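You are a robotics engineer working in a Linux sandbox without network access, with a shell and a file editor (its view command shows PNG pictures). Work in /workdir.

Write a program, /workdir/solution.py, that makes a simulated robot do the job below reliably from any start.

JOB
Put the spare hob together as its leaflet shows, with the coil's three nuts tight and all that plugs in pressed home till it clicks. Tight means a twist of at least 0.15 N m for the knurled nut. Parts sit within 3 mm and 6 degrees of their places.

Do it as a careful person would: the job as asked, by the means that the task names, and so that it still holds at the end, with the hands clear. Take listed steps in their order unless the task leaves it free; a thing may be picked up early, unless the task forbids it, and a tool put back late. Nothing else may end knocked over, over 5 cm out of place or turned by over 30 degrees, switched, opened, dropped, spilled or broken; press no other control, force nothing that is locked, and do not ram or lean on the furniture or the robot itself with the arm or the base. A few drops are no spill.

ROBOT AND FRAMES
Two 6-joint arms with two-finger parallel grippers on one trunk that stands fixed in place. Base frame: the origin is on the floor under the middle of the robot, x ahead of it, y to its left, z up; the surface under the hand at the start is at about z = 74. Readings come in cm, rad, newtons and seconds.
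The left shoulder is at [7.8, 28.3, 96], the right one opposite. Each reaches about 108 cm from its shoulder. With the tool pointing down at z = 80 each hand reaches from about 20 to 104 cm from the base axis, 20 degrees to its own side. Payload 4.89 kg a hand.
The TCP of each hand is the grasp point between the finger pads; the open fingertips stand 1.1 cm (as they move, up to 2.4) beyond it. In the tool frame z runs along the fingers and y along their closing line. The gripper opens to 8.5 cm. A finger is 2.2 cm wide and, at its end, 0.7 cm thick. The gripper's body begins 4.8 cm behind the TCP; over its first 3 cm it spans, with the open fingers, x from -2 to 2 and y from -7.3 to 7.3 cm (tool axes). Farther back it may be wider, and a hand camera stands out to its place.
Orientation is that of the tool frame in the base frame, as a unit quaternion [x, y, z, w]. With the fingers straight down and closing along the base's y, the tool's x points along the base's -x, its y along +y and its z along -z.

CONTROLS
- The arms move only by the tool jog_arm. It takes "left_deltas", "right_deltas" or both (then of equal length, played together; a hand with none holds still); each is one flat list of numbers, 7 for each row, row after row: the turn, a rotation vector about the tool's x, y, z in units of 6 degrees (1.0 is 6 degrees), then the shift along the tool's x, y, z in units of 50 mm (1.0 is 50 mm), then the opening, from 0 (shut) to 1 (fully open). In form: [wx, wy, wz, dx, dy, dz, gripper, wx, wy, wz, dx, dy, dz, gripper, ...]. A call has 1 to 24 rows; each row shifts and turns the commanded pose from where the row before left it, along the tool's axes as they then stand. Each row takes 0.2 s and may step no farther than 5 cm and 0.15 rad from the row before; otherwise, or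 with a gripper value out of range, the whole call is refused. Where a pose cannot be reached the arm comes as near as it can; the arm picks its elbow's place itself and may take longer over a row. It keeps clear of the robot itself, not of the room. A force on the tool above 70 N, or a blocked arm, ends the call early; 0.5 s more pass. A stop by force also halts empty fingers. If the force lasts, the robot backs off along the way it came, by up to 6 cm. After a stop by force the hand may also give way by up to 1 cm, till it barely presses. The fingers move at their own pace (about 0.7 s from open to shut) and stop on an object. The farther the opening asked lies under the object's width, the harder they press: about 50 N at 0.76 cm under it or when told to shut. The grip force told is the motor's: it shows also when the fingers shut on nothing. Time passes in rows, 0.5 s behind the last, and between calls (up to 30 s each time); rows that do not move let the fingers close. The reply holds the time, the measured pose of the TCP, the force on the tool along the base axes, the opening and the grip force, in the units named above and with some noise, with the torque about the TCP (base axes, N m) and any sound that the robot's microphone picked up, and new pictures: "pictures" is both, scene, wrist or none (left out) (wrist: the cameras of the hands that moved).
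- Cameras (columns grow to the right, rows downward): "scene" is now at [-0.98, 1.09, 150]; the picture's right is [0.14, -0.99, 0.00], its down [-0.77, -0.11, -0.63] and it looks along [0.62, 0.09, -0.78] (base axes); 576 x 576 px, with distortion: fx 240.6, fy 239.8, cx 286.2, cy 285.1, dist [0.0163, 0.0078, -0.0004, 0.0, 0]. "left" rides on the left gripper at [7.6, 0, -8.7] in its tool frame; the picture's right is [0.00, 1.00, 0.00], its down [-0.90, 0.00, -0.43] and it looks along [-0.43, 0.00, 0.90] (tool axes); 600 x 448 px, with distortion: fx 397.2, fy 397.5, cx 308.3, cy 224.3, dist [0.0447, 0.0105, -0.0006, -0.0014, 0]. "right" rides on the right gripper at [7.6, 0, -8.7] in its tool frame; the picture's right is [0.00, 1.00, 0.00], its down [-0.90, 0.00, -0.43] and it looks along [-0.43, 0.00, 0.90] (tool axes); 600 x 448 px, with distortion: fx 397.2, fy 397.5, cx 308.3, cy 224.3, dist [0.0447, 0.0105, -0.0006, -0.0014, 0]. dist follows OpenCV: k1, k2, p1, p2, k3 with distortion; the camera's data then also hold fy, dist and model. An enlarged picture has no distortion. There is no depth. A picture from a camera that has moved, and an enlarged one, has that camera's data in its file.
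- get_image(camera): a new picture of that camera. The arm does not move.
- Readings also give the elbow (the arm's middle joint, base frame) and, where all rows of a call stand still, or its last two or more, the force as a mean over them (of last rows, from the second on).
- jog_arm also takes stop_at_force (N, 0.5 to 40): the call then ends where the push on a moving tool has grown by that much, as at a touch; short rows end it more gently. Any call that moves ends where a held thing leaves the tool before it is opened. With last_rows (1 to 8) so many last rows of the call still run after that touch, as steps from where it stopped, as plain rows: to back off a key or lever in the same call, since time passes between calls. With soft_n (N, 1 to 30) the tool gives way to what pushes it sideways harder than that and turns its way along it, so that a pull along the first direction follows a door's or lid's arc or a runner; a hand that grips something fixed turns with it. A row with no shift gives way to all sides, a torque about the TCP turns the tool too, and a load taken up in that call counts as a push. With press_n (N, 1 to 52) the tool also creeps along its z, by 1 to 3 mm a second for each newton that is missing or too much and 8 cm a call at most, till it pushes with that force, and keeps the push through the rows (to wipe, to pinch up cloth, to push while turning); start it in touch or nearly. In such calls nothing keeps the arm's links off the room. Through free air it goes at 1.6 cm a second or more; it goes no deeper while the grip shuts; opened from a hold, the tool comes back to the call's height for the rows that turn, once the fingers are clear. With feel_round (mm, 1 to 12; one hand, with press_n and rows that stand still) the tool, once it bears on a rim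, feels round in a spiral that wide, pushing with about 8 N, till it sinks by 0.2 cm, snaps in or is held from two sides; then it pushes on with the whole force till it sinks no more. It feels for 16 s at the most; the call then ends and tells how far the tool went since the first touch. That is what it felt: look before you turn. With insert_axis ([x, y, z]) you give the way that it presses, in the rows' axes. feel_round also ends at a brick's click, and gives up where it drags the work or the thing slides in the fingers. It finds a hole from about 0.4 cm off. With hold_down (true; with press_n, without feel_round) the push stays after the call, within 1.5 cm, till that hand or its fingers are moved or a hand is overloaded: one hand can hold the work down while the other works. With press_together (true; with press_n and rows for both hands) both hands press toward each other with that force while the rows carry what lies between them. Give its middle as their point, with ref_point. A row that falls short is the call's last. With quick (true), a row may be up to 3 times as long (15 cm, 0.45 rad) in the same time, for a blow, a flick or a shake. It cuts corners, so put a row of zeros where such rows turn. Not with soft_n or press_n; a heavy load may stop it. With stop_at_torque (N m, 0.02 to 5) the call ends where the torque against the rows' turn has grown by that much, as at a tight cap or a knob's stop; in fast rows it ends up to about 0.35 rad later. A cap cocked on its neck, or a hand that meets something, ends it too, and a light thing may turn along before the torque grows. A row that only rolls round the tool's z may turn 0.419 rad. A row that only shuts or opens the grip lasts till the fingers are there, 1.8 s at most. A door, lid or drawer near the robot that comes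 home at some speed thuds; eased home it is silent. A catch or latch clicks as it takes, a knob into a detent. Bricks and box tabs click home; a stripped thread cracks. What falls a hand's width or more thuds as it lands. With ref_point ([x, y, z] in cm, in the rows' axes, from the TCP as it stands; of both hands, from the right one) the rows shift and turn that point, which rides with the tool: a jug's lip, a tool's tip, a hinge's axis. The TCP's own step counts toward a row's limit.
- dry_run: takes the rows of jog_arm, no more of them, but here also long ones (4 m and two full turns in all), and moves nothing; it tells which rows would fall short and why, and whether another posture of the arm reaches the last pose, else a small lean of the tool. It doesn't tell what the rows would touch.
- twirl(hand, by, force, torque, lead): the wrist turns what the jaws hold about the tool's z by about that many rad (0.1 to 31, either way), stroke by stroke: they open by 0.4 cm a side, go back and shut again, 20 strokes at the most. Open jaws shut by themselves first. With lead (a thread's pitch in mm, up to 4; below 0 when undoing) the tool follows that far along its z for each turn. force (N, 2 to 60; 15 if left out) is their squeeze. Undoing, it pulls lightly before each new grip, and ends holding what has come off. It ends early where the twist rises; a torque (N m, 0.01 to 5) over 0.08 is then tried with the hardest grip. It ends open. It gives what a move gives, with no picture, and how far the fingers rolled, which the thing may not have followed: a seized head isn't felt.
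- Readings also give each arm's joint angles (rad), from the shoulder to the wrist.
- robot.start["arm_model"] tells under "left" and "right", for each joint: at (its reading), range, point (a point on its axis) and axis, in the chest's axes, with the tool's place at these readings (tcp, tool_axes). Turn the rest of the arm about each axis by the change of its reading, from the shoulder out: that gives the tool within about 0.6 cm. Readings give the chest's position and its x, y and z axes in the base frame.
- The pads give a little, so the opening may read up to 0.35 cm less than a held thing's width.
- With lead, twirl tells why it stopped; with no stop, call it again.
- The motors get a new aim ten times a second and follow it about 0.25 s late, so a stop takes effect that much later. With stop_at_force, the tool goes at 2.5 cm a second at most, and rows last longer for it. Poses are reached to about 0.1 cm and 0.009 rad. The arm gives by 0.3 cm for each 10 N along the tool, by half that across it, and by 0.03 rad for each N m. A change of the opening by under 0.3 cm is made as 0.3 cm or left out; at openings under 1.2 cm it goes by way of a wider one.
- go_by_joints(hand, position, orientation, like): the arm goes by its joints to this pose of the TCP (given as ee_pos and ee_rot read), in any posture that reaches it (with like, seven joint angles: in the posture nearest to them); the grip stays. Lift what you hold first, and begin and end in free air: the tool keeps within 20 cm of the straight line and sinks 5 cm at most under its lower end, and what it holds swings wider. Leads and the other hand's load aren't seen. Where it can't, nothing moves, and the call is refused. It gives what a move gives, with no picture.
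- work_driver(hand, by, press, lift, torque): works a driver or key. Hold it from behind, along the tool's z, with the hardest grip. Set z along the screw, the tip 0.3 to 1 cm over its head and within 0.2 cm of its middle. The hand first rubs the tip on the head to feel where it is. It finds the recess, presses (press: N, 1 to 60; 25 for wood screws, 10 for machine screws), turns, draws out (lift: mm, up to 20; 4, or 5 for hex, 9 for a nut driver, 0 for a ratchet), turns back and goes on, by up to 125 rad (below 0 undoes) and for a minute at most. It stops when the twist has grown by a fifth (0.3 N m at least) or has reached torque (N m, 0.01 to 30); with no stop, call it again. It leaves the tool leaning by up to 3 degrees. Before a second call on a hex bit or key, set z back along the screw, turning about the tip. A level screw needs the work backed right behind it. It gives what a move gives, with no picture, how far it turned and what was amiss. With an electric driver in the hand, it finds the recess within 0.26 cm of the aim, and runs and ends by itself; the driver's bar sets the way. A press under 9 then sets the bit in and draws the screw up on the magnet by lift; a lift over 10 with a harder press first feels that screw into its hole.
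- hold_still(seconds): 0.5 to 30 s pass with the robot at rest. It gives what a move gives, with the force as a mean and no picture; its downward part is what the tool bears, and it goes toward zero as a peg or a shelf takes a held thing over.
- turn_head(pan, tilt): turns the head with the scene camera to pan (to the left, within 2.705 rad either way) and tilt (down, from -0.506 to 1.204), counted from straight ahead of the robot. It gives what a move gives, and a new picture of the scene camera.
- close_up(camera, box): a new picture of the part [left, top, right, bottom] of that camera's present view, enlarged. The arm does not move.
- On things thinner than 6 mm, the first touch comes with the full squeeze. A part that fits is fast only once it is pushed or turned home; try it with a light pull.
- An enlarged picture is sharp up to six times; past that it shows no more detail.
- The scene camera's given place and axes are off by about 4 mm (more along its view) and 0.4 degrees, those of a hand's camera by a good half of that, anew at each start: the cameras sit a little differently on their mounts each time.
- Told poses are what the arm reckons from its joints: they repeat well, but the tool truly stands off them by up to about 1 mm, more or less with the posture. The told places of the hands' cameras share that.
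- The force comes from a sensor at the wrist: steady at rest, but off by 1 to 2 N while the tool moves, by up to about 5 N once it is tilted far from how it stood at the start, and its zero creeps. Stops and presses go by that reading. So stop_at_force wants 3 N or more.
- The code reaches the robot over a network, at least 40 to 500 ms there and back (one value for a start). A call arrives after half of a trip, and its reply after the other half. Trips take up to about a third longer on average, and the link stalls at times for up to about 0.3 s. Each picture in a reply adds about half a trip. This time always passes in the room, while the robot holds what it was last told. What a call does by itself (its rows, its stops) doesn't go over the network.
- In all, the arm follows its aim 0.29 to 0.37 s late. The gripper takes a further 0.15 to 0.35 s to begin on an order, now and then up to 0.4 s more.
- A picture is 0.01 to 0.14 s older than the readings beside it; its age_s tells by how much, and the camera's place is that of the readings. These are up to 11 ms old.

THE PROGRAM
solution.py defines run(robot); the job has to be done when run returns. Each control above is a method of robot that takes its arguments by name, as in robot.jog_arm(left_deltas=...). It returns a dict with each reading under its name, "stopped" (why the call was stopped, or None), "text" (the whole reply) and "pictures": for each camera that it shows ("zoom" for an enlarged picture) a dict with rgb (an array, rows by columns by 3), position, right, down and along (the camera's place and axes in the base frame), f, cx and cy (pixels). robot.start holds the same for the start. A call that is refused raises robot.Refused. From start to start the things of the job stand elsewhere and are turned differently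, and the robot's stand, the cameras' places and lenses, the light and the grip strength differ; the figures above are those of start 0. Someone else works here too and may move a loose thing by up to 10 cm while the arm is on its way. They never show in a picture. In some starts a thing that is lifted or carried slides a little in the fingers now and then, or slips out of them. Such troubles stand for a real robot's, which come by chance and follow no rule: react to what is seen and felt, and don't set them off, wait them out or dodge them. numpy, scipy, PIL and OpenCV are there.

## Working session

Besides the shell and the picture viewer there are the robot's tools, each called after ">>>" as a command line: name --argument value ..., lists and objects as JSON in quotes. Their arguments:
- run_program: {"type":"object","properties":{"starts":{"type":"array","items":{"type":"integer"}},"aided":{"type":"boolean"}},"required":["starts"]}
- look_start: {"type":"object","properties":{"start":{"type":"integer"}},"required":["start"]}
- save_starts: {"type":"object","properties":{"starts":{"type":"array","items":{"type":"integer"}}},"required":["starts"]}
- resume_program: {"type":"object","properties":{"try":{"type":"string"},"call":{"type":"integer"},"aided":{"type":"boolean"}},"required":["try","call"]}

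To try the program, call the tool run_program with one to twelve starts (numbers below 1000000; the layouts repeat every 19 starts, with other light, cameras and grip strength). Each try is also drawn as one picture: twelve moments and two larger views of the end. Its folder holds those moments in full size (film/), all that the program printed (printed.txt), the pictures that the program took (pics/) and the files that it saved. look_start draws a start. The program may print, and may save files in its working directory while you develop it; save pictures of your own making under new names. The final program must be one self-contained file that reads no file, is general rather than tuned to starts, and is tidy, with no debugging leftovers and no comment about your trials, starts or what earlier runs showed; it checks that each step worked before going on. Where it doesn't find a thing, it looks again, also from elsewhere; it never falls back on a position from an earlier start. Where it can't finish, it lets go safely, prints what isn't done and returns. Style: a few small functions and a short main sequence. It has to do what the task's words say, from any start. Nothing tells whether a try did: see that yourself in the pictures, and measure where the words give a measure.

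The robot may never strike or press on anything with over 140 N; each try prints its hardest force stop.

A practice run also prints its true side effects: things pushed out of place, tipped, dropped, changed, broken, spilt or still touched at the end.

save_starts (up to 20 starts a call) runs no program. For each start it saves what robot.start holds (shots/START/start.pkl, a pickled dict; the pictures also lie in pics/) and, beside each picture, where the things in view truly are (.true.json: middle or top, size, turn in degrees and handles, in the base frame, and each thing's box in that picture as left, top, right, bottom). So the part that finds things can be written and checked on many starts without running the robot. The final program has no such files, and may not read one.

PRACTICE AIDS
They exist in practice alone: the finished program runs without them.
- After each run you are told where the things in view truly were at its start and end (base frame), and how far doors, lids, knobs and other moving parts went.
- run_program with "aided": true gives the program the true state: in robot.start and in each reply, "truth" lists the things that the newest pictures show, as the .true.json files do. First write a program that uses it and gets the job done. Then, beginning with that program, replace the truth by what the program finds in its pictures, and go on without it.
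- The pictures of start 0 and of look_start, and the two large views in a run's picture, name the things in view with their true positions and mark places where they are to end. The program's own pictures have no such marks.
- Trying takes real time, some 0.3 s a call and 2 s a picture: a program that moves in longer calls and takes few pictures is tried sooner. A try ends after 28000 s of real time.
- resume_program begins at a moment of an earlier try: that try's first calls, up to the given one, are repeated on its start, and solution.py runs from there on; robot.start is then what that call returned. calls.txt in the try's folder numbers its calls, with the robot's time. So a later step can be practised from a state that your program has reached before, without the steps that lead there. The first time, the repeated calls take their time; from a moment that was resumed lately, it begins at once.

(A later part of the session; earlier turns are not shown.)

```bash
cd /workdir && cat src/40_room.py
```

```text
# ---------------------------------------------------------------- the table and what lies on it

CELL = 0.2
SURE, LIKELY = 0.75, 0.68
CORNER = np.array([0.0, -80.0])
CELLS = np.moveaxis(np.mgrid[:650, :900], 0, -1) * CELL + CORNER


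def disc(radius):
    return cv2.getStructuringElement(cv2.MORPH_ELLIPSE, (2 * round(radius) + 1,) * 2)


def cells_of(points):
    i, j = np.round((points[..., :2] - CORNER) / CELL).astype(int).T
    return np.clip(i, 0, len(CELLS) - 1), np.clip(j, 0, len(CELLS[0]) - 1)


def distances(mask):
    """For each cell of a mask, how far (cm) it is from the nearest cell outside it."""
    return CELL * cv2.distanceTransform(np.uint8(mask), cv2.DIST_L2, 5)


def paint(image, points, value):
    """Fill the outline round some points, given as column and row."""
    cv2.fillConvexPoly(image, cv2.convexHull(np.round(points * 8).astype(np.int32)), value, shift=3)


def colour_masks(view):
    """Where a picture shows the bare table, the tints against it, and where things of each colour are."""
    slope = np.sqrt(sum(part ** 2 for part in np.gradient(view.tones(1.4), axis=(0, 1))).sum(2))
    smooth = cv2.morphologyEx(np.uint8(slope < 0.04), cv2.MORPH_OPEN, np.ones((5, 5)))

    def brightest(mask):
        labels = cv2.connectedComponents(np.uint8(mask), connectivity=4)[1]
        return labels == 1 + np.bincount(labels.ravel(), (view.rgb.min(2) ** 2).ravel(), 2)[1:].argmax()

    logs = np.log((cv2.GaussianBlur(view.rgb, (0, 0), 1.2) + 2) / (np.median(view.rgb[brightest(smooth)], 0) + 2))
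    light, warmth = logs.mean(2), logs[..., 0] - logs[..., 2]
    hue = norm(logs - light[..., None], axis=2)
    plain = (smooth > 0) & (hue < 0.11) & (light > -0.6)
    return brightest(plain), np.dstack([light, -np.diff(logs)]), {
        "blue": warmth < -0.5, "warm": warmth > 0.5, "dark": (light < -0.5) & (hue < 0.25), "pale": ~plain}


def patches(view, mask, tints, level):
    """The middle, the width (cm) and the tint of each patch of a mask."""
    mask = cv2.morphologyEx(np.uint8(mask), cv2.MORPH_OPEN, np.ones((3, 3)))
    for outline in cv2.findContours(mask, cv2.RETR_LIST, cv2.CHAIN_APPROX_SIMPLE)[0]:
        pixel, radius = cv2.minEnclosingCircle(outline)
        if cv2.contourArea(outline, True) < -20:
            middle = view.ground(pixel, level + 0.9)
            inside = cv2.drawContours(np.zeros_like(mask), [outline], 0, 1, cv2.FILLED) & mask
            yield middle, 2 * radius / view.scale(middle), np.median(tints[inside > 0], 0)


def silhouette(view, hulls, margin):
    """Where a picture shows some solids, with a margin (cm) round them."""
    mask = np.zeros(view.rgb.shape[:2], np.uint8)
    for hull in hulls:
        paint(mask, np.clip(view.project(hull), -3000, 3000), 1)
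    return cv2.dilate(mask, disc(min(margin * view.scale(hulls[0][0]), 30))) > 0


def locate(views, kind, rests, point, radius):
    """The pose in which a part of this kind, lying near a point in one of these ways, best fits some pictures."""
    shape, best = kind.shape, (shift(*point), 0.0)
    step = max(0.1, shape.radius / 30, radius / 40)
    for rest in rests:
        upright = rest[2, 2] > 0.99
        yaws = np.arange(0, (kind.period if upright else 360) or 1, min(15, 100 * step / shape.radius))
        centred = shift(*-apply(rest, shape.middle)[:2]) @ rest
        pose, score = search(views, shape, [flat(*point[:2], 0, yaw) @ centred for yaw in yaws], radius, step)[0]
        if shape.radius > 8 and score > 0.25:
            middle = apply(pose, shape.middle)
            yaws = yaw_of(pose) + np.add.outer([0, 90, 120, 180, 240, 270], np.arange(-3, 3.1)).ravel()
            pose, score = search(views, shape, [flat(*middle[:2], 0, yaw) @ centred for yaw in yaws], 2.0, 0.15)[0]
        if score > 0.4:
            best = max(best, fit(views, shape, pose), key=score_of)
    return best


def shows_holes(view, kind, pose, end):
    """Whether a part's end at this height is darker where the holes would be than round them."""
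    (spacing, hole), tones = HOLES[kind], view.tones(max(0.8, 0.025 * view.scale(pose[:3, 3]))).mean(2)
    rings = [[np.median(sample(tones, view.project(apply(pose, circle(side * spacing / 2, 0, end, size)[None, :, :3]))))
              for size in (1.85 * hole, hole / 2)] for side in (-1, 1)]
    log("holes", kind.name, end, np.mean([outer - inner for outer, inner in rings]))
    return np.mean([outer - inner for outer, inner in rings]) > 0.12


def shows_collar(view, pose, end):
    """Whether sharp edges run round the face of a nut's knurled part at this height."""
    tones = view.tones(max(0.8, 0.015 * view.scale(pose[:3, 3]))).mean(2)
    rings = np.arange(0.45, 0.9, 0.04)[:, None, None] * circle(0, 0, 0, 2, np.pi / 120)[:, :3] + end * Z
    spokes = sample(tones, view.project(apply(pose, rings))).reshape(len(rings), -1, 6).mean(2)
    log("collar", end, np.percentile(abs(np.diff(spokes, 2, 0)).max(0), 75) * 10)
    return np.percentile(abs(np.diff(spokes, 2, 0)).max(0), 75) > 0.09


def wrong_way_up(view, kind, pose):
    """Whether a picture shows a part's underside where its top should be, or the reverse."""
    eye, height = apply(inv(pose), view.eye), 2 * kind.shape.middle[2]
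    top = eye[2] > height / 2
    if kind is NUT:
        return abs(eye[2] - 0.9) > 0.55 * norm(eye) and shows_collar(view, pose, 1.33 if top else 0.45) == top
    return abs(eye[2] - height * top) > 0.15 * norm(eye) and shows_holes(view, kind, pose, height * top) == top


def attitudes(kind, carried):
    """How a dropped part may be turned: a large one much as it was carried, a small one in any way."""
    if kind in LARGE:
        return [turn(vector) @ turn(Z * yaw_of(carried)) for vector in itertools.product(range(-18, 19, 6), repeat=3)]
    most = {NUT: 180, SINK: 180, CONTROL: 120, FUSE: 30}.get(kind, 90)
    return [turn(Z * yaw) @ turn(X * tilt) @ turn(Z * roll) for tilt in range(0, most + 1, 15)
            for yaw in np.linspace(0, 360, max(1, round(24 * np.sin(np.radians(tilt)))), endpoint=False)
            for roll in range(0, kind.period or 1, 15)]


def levelled(kind, pose):
    """The same pose of a round part, turned about its axis so that the line across it is level."""
    if kind is FUSE:
        middle = shift(*kind.shape.middle)
        return pose @ middle @ turn(X * -np.degrees(np.arctan2(*pose[2, 1:3]))) @ inv(middle)
    return pose if kind.period else pose @ turn(Z * -np.degrees(np.arctan2(*pose[2, :2])))


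class Thing:
    def __init__(self, kind, pose, score=1.0):
        self.kind, self.pose, self.score = kind, pose, score
        self.seat = None

    @property
    def middle(self):
        return apply(self.pose, self.kind.shape.middle)

    @property
    def credit(self):
        return self.score + 0.05 * np.log(self.kind.shape.radius)

    def settle(self, seat):
        """Count it as part of the hob from now on, with this pose in the base's axes."""
        self.seat, self.score = seat, 1.0

    def hulls(self):
        """Points round each of its solids."""
        return [apply(self.pose, hull) for hull in self.kind.shape.hulls]

    def covers(self, point):
        """Whether its outline, seen from above, takes in a point."""
        outline = cv2.convexHull(np.float32(np.vstack(self.hulls())[:, :2]))
        return cv2.pointPolygonTest(outline, tuple(point[:2]), False) > 0

    def sits_in(self, pose):
        """Whether it lies in a pose, as far as that can be told for such a part."""
        tipped = norm(np.cross(self.pose[:3, 2], pose[:3, 2])) > 0.08 or self.pose[2, 2] < 0
        turned = self.kind.period and abs(wrapped(yaw_of(self.pose) - yaw_of(pose), self.kind.period)) > 4
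        return norm(self.middle - apply(pose, self.kind.shape.middle)) < 0.3 and not tipped and not turned

    def weigh(self, view, tints):
        """Lower its score for what is hidden of it in a picture, and to nothing if the colour there is wrong."""
        share = view.shows(apply(self.pose, self.kind.shape.edges[:, :3])).mean()
        shown = tints[silhouette(view, self.hulls(), 0) & ~np.isnan(tints[..., 0])]
        self.score *= min(1, 0.55 + 0.6 * share) if len(shown) and self.kind.matches(np.median(shown, 0)) else 0
        return self


class Room:
    """The table as far as it has been seen, the wall to its left and the things found on it."""

    def __init__(self):
        self.level, self.wall, self.front = 74.0, 55.0, 30.0
        self.bare = np.zeros(CELLS.shape[:2], bool)
        self.known = self.bare.copy()
        self.things, self.missed, self.shunned, self.dropped = [], [], [], {}
        self.counts = {kind: 1 for kind in SMALL + LARGE} | {CAPACITOR: 2, SPACER: 3, NUT: 3, FUSE: 0}

    def on_table(self, view, mask):
        """A mask of a picture, laid out on the table's cells."""
        points = np.dstack([CELLS, np.full(self.bare.shape, self.level)])
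        pixels = view.project(points)
        inside = ((pixels >= 0) & (pixels <= view.size - 1)).all(2) & (norm(points - view.eye, axis=2) < 70)
        return inside & (sample(np.float32(mask), pixels) > 0.5)

    def note(self, view, bare):
        """Add the bare table that a picture shows."""
        self.bare |= self.on_table(view, bare)
        rows, columns = self.bare.sum(1), np.flatnonzero(self.bare.sum(0) > 25)
        if len(columns):
            self.front = CELLS[np.argmax(rows[6:] - rows[:-6]) + 3, 0, 0]
            runs = np.split(columns, np.flatnonzero(np.diff(columns) > 1) + 1)
            self.wall = CELLS[0, runs[np.argmax([run[0] < 600 and run[-1] for run in runs])][-1], 1] + 0.3

    def near_table(self, point):
        i, j = cells_of(point)
        return self.front + 1 < point[0] and point[1] < self.wall and self.bare[i - 20:i + 20, j - 20:j + 20].any()

    def inspect(self, hand, closely=True):
        """Take a picture from where the hand is, and add the things in it that are not known yet.

        Looking closely, it also finds a thing that touches a known one or lies in its shadow.
        """
        view = hand.look()
        bare, tints, colours = colour_masks(view)
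        hidden = silhouette(view, [apply(hand.pose, hull) for hull in Shape(fingers(hand.gap)).hulls], 0.15)
        tints[hidden] = np.nan
        self.note(view, bare)
        self.things = [thing for thing in self.things if thing.seat is not None or not view.shows(thing.middle[None])[0]
                       or bare[silhouette(view, thing.hulls(), 0)].mean() < 0.7]
        for kind in filter(self.lacks, LARGE):
            point = view.ground(view.size * [0.5, 0.4], self.level + kind.shape.middle[2])
            self.add(Thing(kind, *locate([view], kind, [shift(z=self.level)], point, 20)).weigh(view, tints))
        for thing in self.things if closely else ():
            if thing.score > SURE and view.shows(np.vstack(thing.hulls())).any():
                for colour in colours:
                    colours[colour] &= ~silhouette(view, thing.hulls(), 0.7 if colour == "pale" else 0.25)
        for colour, mask in colours.items():
            for middle, width, tint in patches(view, mask & ~hidden, tints, self.level):
                kinds = [kind for kind in filter(self.lacks, SMALL) if colour in kind.colours
                         and kind.size[0] < width < kind.size[1] and kind.matches(tint, 1.3)]
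                if kinds and self.near_table(middle) and not self.explains(view, middle):
                    self.add(max((thing.weigh(view, tints) for thing in self.guesses(hand, kinds, middle)),
                                 key=lambda thing: thing.credit))
        for thing in filter(lambda thing: thing.score > LIKELY, self.things):
            self.known |= self.on_table(view, silhouette(view, thing.hulls(), 1.0))

    def lacks(self, kind, least=SURE):
        return sum(thing.kind is kind and thing.score > least for thing in self.things) < self.counts[kind]

    def explains(self, view, point):
        column, row = np.clip(view.project(point), 0, view.size - 1).astype(int)
        return any(thing.score > SURE and norm(thing.middle[:2] - point[:2]) < thing.kind.shape.radius + 8
                   and silhouette(view, thing.hulls(), 0.4)[row, column] for thing in self.things)

    def guesses(self, hand, kinds, middle):
        """Enlarge a patch and fit each of these kinds to it."""
        for large in {kind is CONTROL for kind in kinds}:
            group = [kind for kind in kinds if (kind is CONTROL) == large]
            reach = max(kind.shape.radius for kind in group) + 1 + 2 * large
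            view = hand.look(middle + reach * np.vstack([np.eye(3), -np.eye(3)]) * [1, 1, 0.3])
            for kind in group:
                rests = [shift(z=self.level) @ rest for rest in kind.rests(None if kind in self.dropped else kind.laid)]
                yield Thing(kind, *locate([view], kind, rests, middle, 4.5 if large else 1.3))

    def phantom(self, thing):
        """Whether a thing that fits poorly has been sought in this place in vain, and more than once."""
        misses = [other for other in self.missed if other.kind is thing.kind and other.seat is None]
        return thing.score < SURE and sum(norm((other.middle - thing.middle)[:2]) < 1.5 for other in misses) > 1

    def add(self, thing):
        """Take a thing in, unless one that fits better is in its place."""
        if thing.score > 0.6 and not self.phantom(thing):
            rivals = [other for other in self.things if other.covers(thing.middle) or thing.covers(other.middle)
                      or other.kind is thing.kind in LARGE]
            if all(thing.credit > other.credit for other in rivals):
                self.things = [other for other in self.things if other not in rivals] + [thing]

    def screens(self, point, without=()):
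        """The solids that may hide something near a point."""
        return [(thing.pose, thing.kind.shape.solids) for thing in self.things if thing not in without
                and thing.kind not in (BASE, CRADLE) and norm(thing.middle - point) < 18]

    def hob(self):
        """The base with all that has been put on it, as one kind of thing."""
        parts = [thing for thing in self.things if thing.seat is not None]
        parts.sort(key=lambda thing: thing.kind is not BASE)
        return Kind("hob", Group([(thing.seat, thing.kind.shape) for thing in parts]), None, period=360)

    def novelties(self, views, base):
        """The places on the circuit board where these pictures show something other than it and the known parts."""
        x, y = np.mgrid[-12.4:9.3:0.1, -8.9:9:0.1]
        points, odd = apply(base.pose, np.dstack([x, y, 0 * x + BOARD + 0.05])), 0
        sockets = np.any([(abs(x - u) < length / 2) & (abs(y - v) < width / 2) for u, v, length, width in SOCKETS], 0)
        for view in views:
            tints = sample(np.float32(colour_masks(view)[1]), view.project(points))
            view.screens += [(thing.pose, thing.kind.shape.solids) for thing in self.things]
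            shown = cv2.erode(np.uint8(view.shows(points.reshape(-1, 3)).reshape(x.shape) & ~sockets), disc(2))
            odd = odd + cv2.morphologyEx(shown & (tints[..., 1] > -0.25), cv2.MORPH_OPEN, disc(2))
        odd = cv2.GaussianBlur(np.float32(odd), (0, 0), 7, borderType=cv2.BORDER_CONSTANT)
        peaks = (odd == cv2.dilate(odd, disc(25))) & (odd > 0.35 * len(views))
        log("novel", [(*p[:2].round(1).tolist(), round(float(o), 2)) for p, o in zip(points[peaks], odd[peaks])])
        return points[peaks][np.argsort(-odd[peaks])[:3]]

    def leads(self, views, kind, carried, point, reach):
        """The poses of a dropped part near a point, borne by other things, that these pictures support best."""
        shape, heights, found, leads = kind.rough, np.float32(self.heights()), [], []
        turns = [attitude @ shift(*-shape.middle) for attitude in attitudes(kind, carried)]
        top = min(heights[norm(CELLS - point[:2], axis=2) < reach + shape.radius].max(), self.level + 6)
        for z in np.arange(self.level + 1.8, top + shape.middle[2] + 1.2, 2.1):
            found += search(views, shape, [shift(*point[:2], z) @ pose for pose in turns], reach,
                            np.clip(shape.radius / 15, 0.12, 0.3), np.arange(-0.9, 1, 0.3))
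        under, beside = cv2.erode(heights, disc(1)), cv2.dilate(heights, disc(3))

        def possible(pose):
            points = apply(pose, shape.skin)
            borne = (points[:, 2] < beside[cells_of(points)] + 0.6).any()
            return borne and (kind is COVER or (points[:, 2] < under[cells_of(points)] - 0.5).mean() < 0.12)

        for pose, _ in sorted(found, key=score_of, reverse=True):
            if sum(norm(apply(other - pose, shape.middle)) < 1 for other in leads) < 12 and possible(pose):
                leads.append(pose)
        return filter(possible, (fit(views, shape, lead, ANY_WAY)[0] for lead in leads[:30]))

    def spot(self, views, kind, carried, point, reach):
        """The best fits of a part that fell on the base near a point. Lying flat on the board is the likeliest."""
        fits = [fit(views, kind.shape, lead, ANY_WAY, (0.12, 0.07, 0.05))
                for lead in self.leads(views, kind, carried, point, reach)]
        if kind not in LARGE:
            rests = [shift(z=self.level + BOARD) @ rest for rest in kind.rests()]
            pose, score = locate(views, kind, rests, point, reach)
            fits.append((pose, 1.1 * score))
        log("spotted", [(round(float(s), 2), *apply(p, kind.shape.middle).round(1).tolist(), round(p[2, 2], 1).item()) for p, s in fits[-1:] + sorted(fits, key=score_of, reverse=True)[:6:2]])
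        things = [Thing(kind, levelled(kind, pose), score) for pose, score in fits if score > 0.5]
        return [thing for thing in things if not self.phantom(thing)
                and all(norm(other.middle - thing.middle) > 0.9 for other in self.things if other.score > SURE)]

    def heights(self, without=(), gone=()):
        """How high things stand on each cell, without some of them, and without others and what their shadows hide.

        Whatever is not known is taken to be the higher the wider it is.
        """
        shadows = [norm(CELLS - thing.middle[:2], axis=2) < thing.kind.shape.radius + 6 for thing in gone]
        free = cv2.morphologyEx(np.uint8(np.any([self.bare, self.known, *shadows], 0)), cv2.MORPH_CLOSE, disc(4))
        free = cv2.morphologyEx(free, cv2.MORPH_OPEN, disc(7)) | (CELLS[..., 0] < self.front + 2)
        clutter = (1 - free) * np.minimum(1.5 + 2 * distances(1 - free), 30) + 200 * (CELLS[..., 1] > self.wall)
        tops = np.zeros_like(clutter, np.float32)
        hulls = [hull for thing in self.things if thing not in (*without, *gone) for hull in thing.hulls()]
        for hull in sorted(hulls, key=lambda points: points[:, 2].max()):
            paint(tops, (hull[:, 1::-1] - CORNER[::-1]) / CELL, hull[:, 2].max() - self.level)
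        return self.level + np.maximum(tops, clutter)
```

View /workdir/tmp/a.png

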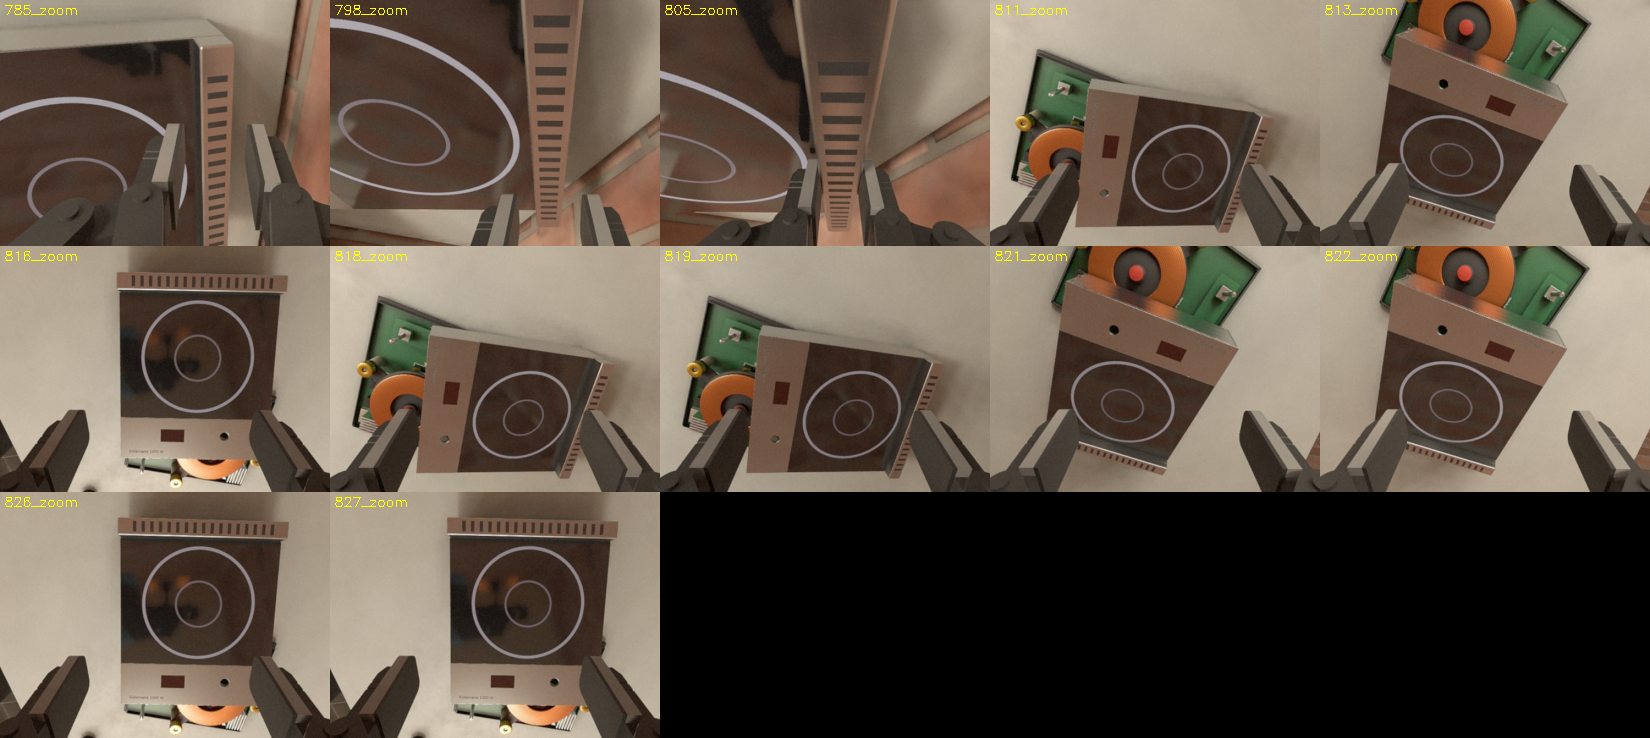

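```bash
cd /workdir && cat src/50_plan.py; sed -n '/^def holds/,$p' src/35_kinds.py
```

```text
# ---------------------------------------------------------------- planning

BALL = np.array([way for way in itertools.product((-1, 0, 1), repeat=3) if any(way)], float)
BALL /= norm(BALL, axis=1)[:, None]
PARKS = {1: flat(34, 38, 108) @ DOWN, -1: flat(34, -45, 108) @ DOWN}
LEEWAYS = [(0.6, 0.5), (0.35, 0.15), (0.25, 0), (0.15, -0.1)]


def above(heights, points):
    return (points[:, 2] > heights[cells_of(points)]).all()


def clear(heights, hand, tool, points, spare=1.2):
    """Whether the arm reaches a tool pose with its wrist and these points (in the tool's axes) in free air."""
    arm = posture(hand.sign, tool)
    if not arm:
        return False
    apart = norm((np.vstack([arm[0], tool[:3, 3]]) - PARKS[-hand.sign][:3, 3])[:, :2], axis=1).min()
    wrist = (arm[0][:, None] + (6.3 + spare) * BALL).reshape(-1, 3)
    return abs(arm[1]) < 169 and apart > 20 + 4 * spare and above(heights, np.vstack([wrist, apply(tool, points)]))


def hover(tool):
    """From where a hand looks at a thing before it takes it."""
    return shift(z=2) @ tool @ shift(z=-3)


def dragged_through(start, end, stride=0.6):
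    """Poses of a thing that slides over the table."""
    step = np.r_[end[:3, 3] - start[:3, 3], turn_of(end @ inv(start))]
    count = int(max(norm(step[:3]), norm(step[3:]) / 4) / stride) + 1
    return [nudged(start, step * share) for share in np.arange(1, count + 1) / count]


Move = collections.namedtuple("Move", "hand thing grip width play target use")


class Planner:
    """Finds how to bring one thing to a goal: in one move, or by way of free spots on the table.

    A thing that is hemmed in, as any on the base is, may be taken less firmly and with less room to spare.
    """

    def __init__(self, room, hands, thing, gone=(), hemmed=False):
        self.room, self.hands, self.thing = room, hands, thing
        self.hemmed = hemmed or thing.kind is not CRADLE and thing.kind.bottom(thing.pose) > room.level + 0.5
        self.heights = room.heights([thing], gone)
        self.taken = (self.heights > room.level + 0.1) | (CELLS[..., 0] < room.front + 4)
        self.space = distances(~self.taken)
        self.tried = {}

    def fits(self, hand, tool, width, leeway):
        key = (hand.sign, tool.tobytes(), width, leeway)
        if key not in self.tried:
            arm, points = posture(hand.sign, shift(z=5) @ tool), hand_points(width, *leeway)
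            self.tried[key] = bool(arm and abs(arm[1]) < 160
                                   and not any(alike(tool, other) for other in self.room.shunned)
                                   and clear(self.heights, hand, tool, points, 0.4 + 1.6 * leeway[1]))
        return self.tried[key]

    def tight(self, pose):
        return self.hemmed and pose is self.thing.pose

    def grips(self, start, end, least):
        """Tool poses in the thing's axes, with the fingertips off the table in both poses; the plainest first."""
        kind, found = self.thing.kind, []
        floors, spare = ((start, kind.bottom(start)), (end, self.room.level)), 0.03 if kind is FUSE else 0.17
        for hold, width, use in HOLDS[kind] + (makeshifts(kind) if self.tight(start) else []):
            if use >= least and max(pose[2] @ hold[:, 2] for pose in (start, end)) < -0.47:
                tips = hold
                for pose, floor in floors:
                    lowest = apply(pose @ tips, CUBE * [1.1, width / 2 + 0.8, 0])[:, 2].min()
                    tips = inv(pose) @ shift(z=max(0, floor + spare - lowest)) @ pose @ tips
                tilt = max(tilt_of(pose @ tips) for pose in (start, end))
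                cost = round(tilt) + (40, 5, 0)[use] + abs(yaw_of(start @ tips)) / 100
                shallow = kind is RED_CAP and apply(inv(tips), kind.shape.middle)[2] > 0.15
                if abs((inv(hold) @ tips)[1, 3]) < 0.3 and not shallow:
                    found.append((cost, tips @ shift(z=-fingertip(width)), width, use))
        return [entry[1:] for entry in sorted(found, key=lambda entry: entry[0])]

    def moves(self, start, targets, seating):
        """Single moves from a pose to any of some targets, which all rest in the same way.

        A nut is only taken to its post from where it stands flat.
        """
        if seating and self.thing.kind is NUT and tilt_of(start) > 5:
            return
        grips = self.grips(start, targets[0], SEAT if seating else DRAG)
        for leeway, hand, (grip, width, use) in itertools.product(LEEWAYS[:3 + self.tight(start)], self.hands, grips):
            if not all(self.fits(hand, tool, width, leeway) for tool in (start @ grip, hover(start @ grip))):
                continue
            for target in sorted(targets, key=lambda pose: abs(yaw_of(pose @ grip))) if seating else targets:
                if self.fits(hand, target @ grip, width, leeway) and (use > DRAG or all(
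                        self.has_room(pose, 0) and self.fits(hand, pose @ grip, width, leeway)
                        for pose in dragged_through(start, target))):
                    yield Move(hand, self.thing, grip, width, leeway[0], target, SEAT if seating else min(use, CARRY))

    def hooked(self):
        """A short pull on the cover, with the open fingers behind its ridge."""
        start = self.thing.pose
        for hand, tips, side in itertools.product(self.hands, HOOKS, (0, -0.8, 0.8)):
            grip, target = tips @ shift(z=-fingertip(WIDE)), start @ shift(-2.4, side)
            if self.has_room(target, 0) and self.fits(hand, start @ grip, WIDE, (0, 0.15)):
                return Move(hand, self.thing, grip, WIDE, 0, target, DRAG)
        return None

    def has_room(self, pose, margin):
        return (self.space[cells_of(apply(pose, self.thing.kind.shape.skin))] > margin).all()

    def spots(self, rest, avoid=None):
        """Poses on free parts of the table: near where it is for the cover, before the robot for a smaller thing.

        They are farther than it now is from a thing to avoid. The red cap is so low that the fingers can only turn
        it over if they let go of it just above the table.
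        """
        shape, large = self.thing.kind.shape, self.thing.kind is COVER
        level = self.room.level + 0.7 * (self.thing.kind is RED_CAP)
        points, space = CELLS[::10, ::10].reshape(-1, 2), self.space[::10, ::10].ravel()
        near = self.thing.middle[:2] if large else [max(self.room.front + 14, 50), 8]
        cost = norm(points - near, axis=1) - (0.5 if large else 3) * np.minimum(space, shape.radius + 9)
        centred, chosen, poses = shift(*-apply(rest, shape.middle)[:2], level) @ rest, [], []

        def apart(pose):
            return norm((apply(pose, shape.skin) - avoid.middle)[:, :2], axis=1).min()

        least = avoid and max(avoid.kind.shape.radius + 7, apart(self.thing.pose) + 2)
        for index in np.argsort(cost):
            point = points[index]
            if space[index] > 0.7 * shape.radius and (large or all(norm(point - other) > 10 for other in chosen)):
                turned = [flat(*point, 0, yaw) @ centred for yaw in range(0, 360, 15 if large else 45)]
                turned = [pose for pose in turned if self.has_room(pose, 1.0) and (not avoid or apart(pose) > least)]
                poses += sorted(turned, key=lambda pose: norm(turn_of(pose @ inv(self.thing.pose))))
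                chosen += [point] * bool(turned)
                if len(chosen) == (20 if large else 3):
                    break
        return poses

    def route(self, goals, seating):
        """The first of the fewest moves that bring the thing to one of the goals, or None."""
        kind, start = self.thing.kind, self.thing.pose
        rests = [] if kind in (BASE, CRADLE) else [UPRIGHT] if start[2, 2] > 0.7 else kind.rests()
        stages, known = [self.spots(rest) for rest in rests], {}

        def first_move(pose, depth):
            if (id(pose), depth) not in known:
                moves = self.moves(pose, goals, seating) if depth == 0 else (
                    move for spots in stages[:depth ** 2] if spots for move in self.moves(pose, spots, False)
                    if first_move(move.target, depth - 1))
                known[id(pose), depth] = next(moves, None)
            return known[id(pose), depth]

        return next(filter(None, (first_move(start, depth) for depth in range(4) if goals)), None)


def plan(room, hands, thing, goals, seating, waiting=()):
    """The next move toward a goal. It may be one that takes a neighbour out of the way."""
    outline = cKDTree(apply(thing.pose, thing.kind.shape.skin)[:, :2])
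    loose = sorted((other for other in room.things if other.seat is None and other not in (thing, *waiting)
                    and other.kind not in (BASE, CRADLE) and other.score > LIKELY),
                   key=lambda other: outline.query(apply(other.pose, other.kind.shape.skin)[:, :2])[0].min())
    for hemmed, count in itertools.product((False, True), range(min(len(loose), 4) + 1)):
        planner = Planner(room, hands, thing, loose[:count], hemmed)
        move = planner.route(goals, seating) or thing.kind is COVER and planner.hooked()
        if move and count:
            spots = Planner(room, hands, loose[count - 1]).spots(UPRIGHT, thing)
            return plan(room, hands, loose[count - 1], spots, False, (thing, *waiting))
        if move:
            return move
    raise Trouble(f"the hands cannot get the {thing.kind.name} to its place")


def seats(base, step):
    """The poses in which a step's part may go onto the base."""
    kind, x, y, height, yaw = step
    return [base @ flat(x, y, BOARD + height, yaw + more) for more in range(0, 360, kind.period or 30)]


def beyond_reach(base):
    """How much nearer the base has to come for the left hand to hold the cover over it."""
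    x, y, _ = apply(base, [9.3, 0, 0])
    return x - 6 - np.sqrt(89.3 ** 2 - (y - 42) ** 2)


def nearer(base, cover):
    """A pose within reach for a base that stands too far off, with room beside it to turn the cover."""
    gap = np.vstack(cover.hulls())[:, 1].min() - np.vstack(base.hulls())[:, 1].max()
    aside = shift(y=np.clip(gap - 5.5, -3, 0)) @ base.pose
    return [shift(-beyond_reach(aside) - 0.3) @ aside]
def holds(point, width, yaws, pitches=(0,), use=SEAT):
    return [(flat(*point, yaw) @ DOWN @ turn(Y * pitch), width, use) for yaw in yaws for pitch in pitches]


def slanted(point, width, yaws, pitches=(15, 30), use=CARRY, past=0.5):
    """Holds with the pads' lowest corners just past a point."""
    return [(flat(*point, yaw) @ DOWN @ shift(past * side) @ turn(Y * -pitch * side) @ shift(-1.1 * side), width, use)
            for yaw in yaws for pitch in pitches for side in (-1, 1)]


def any_side(point, *widths, past=0.4):
    """Holds that close along x, y or z, where that has a width, with the fingers coming from any side."""
    return [(shift(*point) @ closing @ turn(Y * pitch) @ turn(Z * roll) @ shift(z=past), width, CARRY)
            for closing, width in zip((turn(Z * 90), UPRIGHT, turn(X * 90)), widths) if width
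            for pitch in range(0, 360, 15) for roll in ACROSS]


def round_holds(level, low, width, height):
    return (holds((0, 0, level), width, ROUND) + slanted((0, 0, low), width, ROUND, (15, 30, 45))
            + any_side((0, 0, height / 2), width, 0, height))


def plug_holds(length, width, height):
    return (holds((0, 0, height - 1.2), width, ACROSS) + holds((0, 0, height - 1.2), length, ALONG)
            + any_side((0, 0, height / 2), length, width, height))


def ridge_holds(*leans):
    """Holds that only serve to drag the cover: all along its ridge, and leaning over its glass by so much."""
    return [(shift(10.95, y, 5.95 + 2 * sine) @ turn(Y * -lean) @ turn(Z * yaw) @ DOWN, 2 + 0.8 * sine, DRAG)
            for y in (0, -7, 7) for lean, sine in zip(leans, np.sin(np.radians(leans))) for yaw in ALONG]


HOLDS = {
    BASE: [hold for y in (0, -4, 4) for hold in holds((-12.71, y, BOARD + 0.2), 0.28, ALONG, use=DRAG)],
    CHOKE: round_holds(0.3, 0.2, 3.0, 1.4),
    SINK: holds((0, 0, 1.0), 2.8, ACROSS) + any_side((0, 0, 1.1), 0, 2.8, 2.4) + any_side((0, 0, 0.4), 6.0),
    FAN: [hold for z in (0.45, 0.85) for hold in holds((0, 0, z), 5.0, ACROSS + ALONG)] + any_side((0, 0, 0.75), 5, 5),
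    FILTER: plug_holds(2.6, 1.2, 1.7),
    RELAY: plug_holds(2.0, 1.6, 1.8),
    CAPACITOR: plug_holds(3.0, 1.6, 2.2),
    CONTROL: holds((-3, 0, 2.8), 1.95, ACROSS) + holds((-3, 0, 3.0), 3.55, ALONG, (-100, -80, *TIPPED, 80, 100), CARRY)
    + holds((-3, 0, 4.8), 3.55, ALONG, (-140, -130, -120, 120, 130, 140), CARRY)
    + holds((-3, 0, 3.0), 1.95, ACROSS, (-45, -30, -15, 15, 30, 45), CARRY) + any_side((-3, 0, 2.4), 0, 0, 4.8),
    FUSE: [hold for hold in slanted((0, 0, -0.08), 0.64, ACROSS, (30,), SEAT, 0.3) if hold[0][2, 0] > 0]
    + slanted((0, 0, 0.05), 0.64, ACROSS, (0, 15, 30, 45)) + slanted((0, 0, 0.05), 3.2, ALONG, (30, 45), past=0.1),
    SPACER: round_holds(1.3, 1.0, 1.6, 2.8),
    COIL: holds((0, 0, 0.6), 2.2, ROUND) + slanted((0, 0, 0.53), 2.2, ROUND, (8, 15, 25, 35), past=0.3),
    NUT: [hold for hold in round_holds(0.85, 0.3, 2.14, 1.4) if not 0.6 < hold[0][2, 2] < 0.9],  # not onto the collar
    RED_CAP: round_holds(0.3, 0.2, 1.68, 1.12),
    COVER: holds((10.9, 0, 6.05), 2.0, ALONG) + slanted((10.9, 0, 5.98), 2.0, ALONG, (10, 20, 30), SEAT, 1.0)
    + ridge_holds(0, 9, 15),
    KNOB: round_holds(0.4, 0.2, 3.14, 1.8),
}
HOLDS[CRADLE] = [hold for hold in HOLDS[FUSE] if hold[1] < 1 and tilt_of(hold[0]) > 20]


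def makeshifts(kind):
    """Less firm holds, for a part that is hemmed in: leaning farther, or with the pads off its middle."""
    if kind in LARGE:
        return ridge_holds(18, 21) if kind is COVER else []
    moved = [(tips @ shift(way), width, CARRY) for tips, width, _ in HOLDS[kind] for way in (-0.65, 0.65, -1.5, 1.5)]
    return [hold for hold in moved if abs(apply(inv(hold[0]), kind.shape.middle)[0]) < (1.6 if kind is FUSE else 0.7)]


HOOKS = [flat(12.3 + 0.8 * np.tan(np.radians(pitch)), 0, 6.5) @ turn(Y * (180 - pitch)) @ shift(-1.1) @ turn(Z * roll)
         for pitch in (30, 40) for roll in ACROSS]

# The parts that plug in, and where a fingertip may press on each.
CLICKING = {FILTER: (0, 0, 1.7), RELAY: (0, 0, 1.8), CAPACITOR: (0, 0, 2.2), CONTROL: (1, 0, 1.4), FUSE: (0, 0, 0.64),
            RED_CAP: (0, 0, 1.12), KNOB: (0, 0, 1.8)}

# The leaflet: each part's x, y, height and turn on the circuit board, in the order of the steps.
STEPS = [(CHOKE, 0, 6, 0, 0), (SINK, 7.19, -5.6, 0, 90), (FAN, 5.8, 6.2, 0, 0),
         (FILTER, 0, 0, 0, 90), (RELAY, 4, 0, 0, 90), (CAPACITOR, -0.6, -6, 0, 90), (CAPACITOR, 2.9, -6, 0, 90),
         (CONTROL, -10.19, 0, 0, -90), (FUSE, -4.59, 0, 1.09, 90),
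         *((SPACER, x, y, 0, 0) for x, y in POSTS), (COIL, 0.8, 0, 2.8, 0), *((NUT, x, y, 3.22, 0) for x, y in POSTS),
         (RED_CAP, 0.8, 0, 3.95, 0), (COVER, -1.6, 0, -0.2, 0), (KNOB, -10.19, -4, 5.35, 0)]
```

```bash
cd /workdir && cat src/20_vision.py; sed -n '/^class Hand/,$p' src/30_hand.py
```

```text
# ---------------------------------------------------------------- fitting shapes to pictures

class View:
    """An undistorted picture, its camera's pose and the solids that stand in its way."""

    def __init__(self, picture, pose, screens=()):
        self.pose = pose
        self.f, self.centre = picture["f"], np.array([picture["cx"], picture["cy"]])
        self.rgb = picture["rgb"].astype(np.float32)
        self.size = np.array(self.rgb.shape[1::-1])
        self.screens = list(screens)
        self.blurs = {}

    @property
    def eye(self):
        return self.pose[:3, 3]

    def within(self, frame):
        """The same view in the axes of another frame."""
        other = copy.copy(self)
        other.pose = inv(frame) @ self.pose
        other.screens = [(inv(frame) @ pose, solids) for pose, solids in self.screens]
        return other

    def project(self, points):
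        local = apply(inv(self.pose), points)
        return self.centre + self.f * local[..., :2] / np.maximum(local[..., 2:], 1e-3)

    def ground(self, pixels, z):
        """Where the rays through these pixels meet the level z."""
        flat_rays = (np.asarray(pixels, float) - self.centre) / self.f
        rays = np.concatenate([flat_rays, np.ones_like(flat_rays[..., :1])], -1) @ self.pose[:3, :3].T
        return self.eye + rays * (z - self.eye[2]) / rays[..., 2:]

    def scale(self, point):
        """Pixels per cm at a point."""
        return self.f / max(apply(inv(self.pose), point)[2], 1.0)

    def shows(self, points, margin=3):
        pixels = self.project(points)
        seen = ((pixels > margin) & (pixels < self.size - 1 - margin)).all(1)
        for pose, solids in self.screens:
            seen &= ~blocked(apply(inv(pose), points), apply(inv(pose), self.eye), solids)
        return seen

    def tones(self, blur):
        """The picture on a scale that weighs dark and light edges alike."""
        blur = round(2 ** (round(2 * np.log2(blur)) / 2), 2)
        if blur not in self.blurs:
            self.blurs[blur] = cv2.GaussianBlur(np.log(self.rgb + 0.25 * np.median(self.rgb) + 5), (0, 0), blur)
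        return self.blurs[blur]

    def outline(self, shape, pose):
        """The visible edge points of a shape, with their pixels, normals there and line flags."""
        points, tangents, is_line = shape.outline(apply(inv(pose), self.eye))
        seen = self.shows(apply(pose, points))
        points, tangents, is_line = points[seen], tangents[seen], is_line[seen]
        pixels = self.project(apply(pose, points))
        along = self.project(apply(pose, points + 0.01 * tangents)) - pixels
        return points, pixels, along[:, ::-1] * [-1, 1] / (norm(along, axis=1)[:, None] + 1e-9), is_line


def sample(image, pixels):
    pixels = pixels.astype(np.float32)
    return cv2.remap(image, pixels[..., 0], pixels[..., 1], cv2.INTER_LINEAR, borderMode=cv2.BORDER_REPLICATE)


def match(view, shape, pose, reach):
    """For each visible edge point: the nearby edge in the picture, its normal and its strength (0 to 1)."""
    points, pixels, normals, is_line = view.outline(shape, pose)
    if len(points) == 0:
        return points, pixels, normals, np.zeros(0)
    scale = view.scale(apply(pose, points.mean(0)))
    step = max(reach * scale / 8, 0.5)
    offsets = np.arange(-10, 11) * step
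    blur = max(0.7 * step, 0.8, 0.012 * scale)
    spots = pixels[:, None] + normals[:, None] * offsets[:, None]
    along = (normals[:, ::-1] * [-1, 1])[:, None] * 1.5 * blur
    tones = sum(sample(view.tones(blur), spots + side * along) for side in (-1, 0, 1)) / 3
    response = norm(tones[:, 2:] - tones[:, :-2], axis=2) * blur / step
    if is_line.any():
        wide = max(blur, 0.035 * scale)
        across = normals[is_line, None] * 2 * wide
        mid, left, right = (sample(view.tones(wide), spots[is_line, 1:-1] + k * across).sum(2) for k in (0, -1, 1))
        response[is_line] = np.maximum(2 * mid - left - right - 0.5 * abs(left - right), 0) / 3
    peaks = (response[:, 1:-1] >= response[:, :-2]) & (response[:, 1:-1] > response[:, 2:])
    worth = peaks * np.sqrt(response[:, 1:-1]) * np.exp(-0.5 * (np.arange(-8, 9) / 6) ** 2)
    best, rows = worth.argmax(1) + 1, np.arange(len(points))
    before, top, after = (response[rows, best + k] for k in (-1, 0, 1))
    fine = np.clip(0.5 * (before - after) / np.minimum(before - 2 * top + after, -1e-9), -0.5, 0.5)
    strength = np.clip((top - 0.02) / 0.1, 0, 1) * (worth.max(1) > 0)
    return points, pixels + normals * ((best - 9 + fine) * step)[:, None], normals, strength


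def misfit(view, pose, found):
    """How far (cm) each matched edge lies from where the pose puts it."""
    points, pixels, normals, _ = found
    placed = apply(pose, points)
    return ((view.project(placed) - pixels) * normals).sum(1) / view.scale(placed.mean(0))


def score_of(found):
    return found[1]


ON_TABLE = np.array([3, 3, 0, 0, 0, 30.0])
ANY_WAY = np.array([1, 1, 1, 15, 15, 15.0])


def fit(views, shape, pose, slack=ON_TABLE, reaches=(0.4, 0.3, 0.2, 0.12, 0.07, 0.05)):
    """Refine a pose on the edges in some views. Slack says how far each of its six values may be off.

    Returns the pose and the share of the shape's edges that was found in place.
    """
    free, moved = np.flatnonzero(slack), np.zeros(6)
    for reach in reaches:
        matches = [(view, match(view, shape, nudged(pose, moved), reach)) for view in views]
        matches = [(view, found) for view, found in matches if len(found[0]) > 8]
        if not matches:
            return pose, 0.0
        strength = np.concatenate([found[3] for _, found in matches])

        def errors(step):
            return np.concatenate([misfit(view, nudged(pose, step), found) for view, found in matches])

        for _ in range(3):
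            error = errors(moved)
            slopes = np.array([errors(moved + 0.01 * np.eye(6)[k]) - error for k in free]).T / 0.01
            weighted = slopes.T * strength / (1 + (3 * error / reach) ** 2) ** 2 / 0.06 ** 2
            prior = 1 / slack[free] ** 2
            moved[free] -= np.linalg.solve(weighted @ slopes + np.diag(prior), weighted @ error + prior * moved[free])
    near = max(0.04, 1.0 / min(view.scale(pose[:3, 3]) for view, _ in matches))
    return nudged(pose, moved), float(np.mean(strength * np.exp(-0.5 * (errors(moved) / near) ** 2)))


def edge_maps(view, grids, step):
    """For eight directions, how clearly a picture shows an edge at each point of some level grids."""
    tones = view.tones(max(0.8, 0.7 * step * view.scale(grids.mean((0, 1, 2)))))
    slopes = np.stack(np.gradient([sample(tones, view.project(grid)) for grid in grids], axis=(1, 2)), -1)
    across = np.array([norm(slopes @ np.float32([np.cos(a), np.sin(a)]), axis=3) for a in np.arange(8) * np.pi / 8])
    return np.clip((across - np.roll(across, 4, 0)) / 0.08, 0, 1) ** 0.7


def search(views, shape, poses, radius, step=0.12, lifts=(0,)):
    """Slide each pose by up to radius in x and y, and by the lifts, to where its edges lie best on the pictures'.

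    Returns these poses with their scores, the best first.
    """
    centre, span = apply(poses[0], shape.middle), int(radius / step)
    margin, wide = int(1.3 * shape.radius / step) + 8, 2 * span + 1
    axis = np.arange(-span - margin, span + margin + 1) * step
    grids = np.stack(np.broadcast_arrays(axis[:, None], axis, np.reshape(lifts, (-1, 1, 1))), -1) + centre
    maps, found = [edge_maps(view, grids, step) for view in views], []
    for pose in poses:
        votes, count = np.zeros((len(lifts), wide, wide), np.float32), 0
        for view, evidence in zip(views, maps):
            _, pixels, normals, _ = view.outline(shape, pose)
            pixels, normals = (part[::len(part) * len(views) // 200 + 1] for part in (pixels, normals))
            spots = view.ground(pixels, centre[2])
            along = view.ground(pixels + normals[:, ::-1] * [1, -1], centre[2]) - spots
            facing = np.round(np.arctan2(along[:, 0], -along[:, 1]) * 8 / np.pi).astype(int) % 8
            cells = np.clip(np.round((spots - centre)[:, :2] / step).astype(int) + margin, 0, 2 * margin)
            for k, (i, j) in zip(facing, cells):
                votes += evidence[k, :, i:i + wide, j:j + wide]
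            count += len(spots)
        level, i, j = np.unravel_index(votes.argmax(), votes.shape)
        slid = shift((i - span) * step, (j - span) * step, lifts[level]) @ pose
        found.append((slid, votes.max() / count if count > 8 else 0))
    return sorted(found, key=score_of, reverse=True)
class Hand:
    """One arm with its gripper and its camera."""

    def __init__(self, robot, side, sign):
        self.robot, self.side, self.sign = robot, side, sign
        self.reply, self.opening = robot.start, WIDE
        self.lens = robot.start["pictures"][side]
        camera, axes = shift(*self.lens["position"]), [self.lens[way] for way in ("right", "down", "along")]
        camera[:3, :3] = Rotation.from_matrix(np.transpose(axes)).as_matrix()
        self.mount = inv(self.pose) @ camera
        self.clicked = False

    def reading(self, name):
        return self.reply[f"{self.side}_{name}"]

    @property
    def gap(self):
        return self.reading("finger_gap")

    @property
    def pose(self):
        pose = shift(*self.reading("ee_pos"))
        pose[:3, :3] = Rotation.from_quat(self.reading("ee_rot")).as_matrix()
        return pose

    def give(self):
        """How far the arm has to be aimed past a touch for each newton of a push straight down.

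        It is twice as soft along the tool as across it.
        """
        way = -Z - self.pose[2, 2] * self.pose[:3, 2]
        return -0.05 * way / way[2]

    def order(self, control, **arguments):
        self.reply = getattr(self.robot, control)(**arguments)
        self.clicked |= bool(re.search("heard:.*(snap|click)", self.reply["text"]))
        if "left the tool" in str(self.reply["stopped"]):
            raise Slip(f"something slipped out of the {self.side} hand")
        return self.reply["stopped"]

    def jog(self, poses, **options):
        """Run through these poses, one to a row. Returns why it stopped early, if it did."""
        steps = [inv(before) @ after for before, after in zip([self.pose] + poses, poses)]
        rows = np.array([[*turn_of(step) / 6, *step[:3, 3] / 5, self.opening / WIDE] for step in steps])
        for first in range(0, len(rows), 24):
            deltas = {f"{self.side}_deltas": rows[first:first + 24].ravel().tolist()}
            if self.order("jog_arm", pictures="none", **deltas, **options):
                return self.reply["stopped"]
        return None

    def way(self, start, end, stride):
        """Poses on a straight line, rolling the way round that the last joint allows."""
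        postures = [posture(self.sign, pose) for pose in (start, end)]
        roll, end_roll = [found[1] for found in postures] if all(postures) else (0, 0)
        swing = turn_of(turn(Z * roll) @ inv(start) @ end @ turn(Z * -end_roll))
        offset = end[:3, 3] - start[:3, 3]
        count = int(max(norm(offset) / stride, (norm(swing) + abs(end_roll - roll)) / min(8, 3 * stride))) + 1
        return [shift(*share * offset) @ start @ turn(Z * -roll) @ turn(share * swing)
                @ turn(Z * (roll + share * (end_roll - roll))) for share in np.arange(1, count + 1) / count]

    def move(self, *targets, stride=4.0, **options):
        poses = []
        for start, end in zip((self.pose,) + targets, targets):
            poses += poses[-1:] + self.way(start, end, stride)
        return self.jog(poses, **options)

    def settle(self, target):
        """Come as near to a pose as the arm can be aimed."""
        for _ in range(3):
            if abs(target[:3, 3] - self.pose[:3, 3]).max() < 0.06 and norm(turn_of(inv(self.pose) @ target)) < 0.35:
                return
            self.move(target, stride=1.0)

    def grip(self, opening):
        self.opening = float(np.clip(opening, 0, WIDE))
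        self.jog([self.pose] * 2)

    def look(self, points=None):
        """A picture of the hand's camera, enlarged to these points."""
        size = np.array(self.lens["rgb"].shape[1::-1])
        low, high = np.zeros(2), size
        if points is not None:
            local = apply(inv(self.pose @ self.mount), points)
            pixels = [self.lens["cx"], self.lens["cy"]] + self.lens["f"] * local[:, :2] / np.maximum(local[:, 2:], 1)
            low = np.clip(pixels.min(0) - 15, 0, size - 100)
            high = np.clip(pixels.max(0) + 15, low + 100, size)
        picture = self.robot.close_up(camera=self.side, box=[int(edge) for edge in (*low, *high)])["pictures"]["zoom"]
        return View(picture, self.pose @ self.mount, [(self.pose, fingers(self.gap))])

    def calibrate(self):
        """Find how the camera really sits on the hand, from where it sees the fingers."""
        steps = []
        for opening in (4, 6, WIDE):
            self.grip(opening)
            edges = finger_edges(self.gap)
            view = self.look(apply(self.pose, edges.edges[:, :3])).within(self.pose)
            view.screens = []
            seen, _ = search([view], edges, [shift(z=z) for z in np.arange(-0.8, 0.81, 0.1)], 0.8, 0.04)[0]
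            seen, score = fit([view], edges, seen, np.array([0.3, 0.3, 0.3, 0.6, 0.6, 0.6]), (0.08, 0.06, 0.05, 0.04))
            if score > 0.75:
                error = inv(view.pose) @ inv(seen) @ view.pose
                steps.append([*error[:3, 3], *turn_of(error)])
        if steps:
            self.mount = self.mount @ nudged(np.eye(4), np.mean(steps, 0))
```

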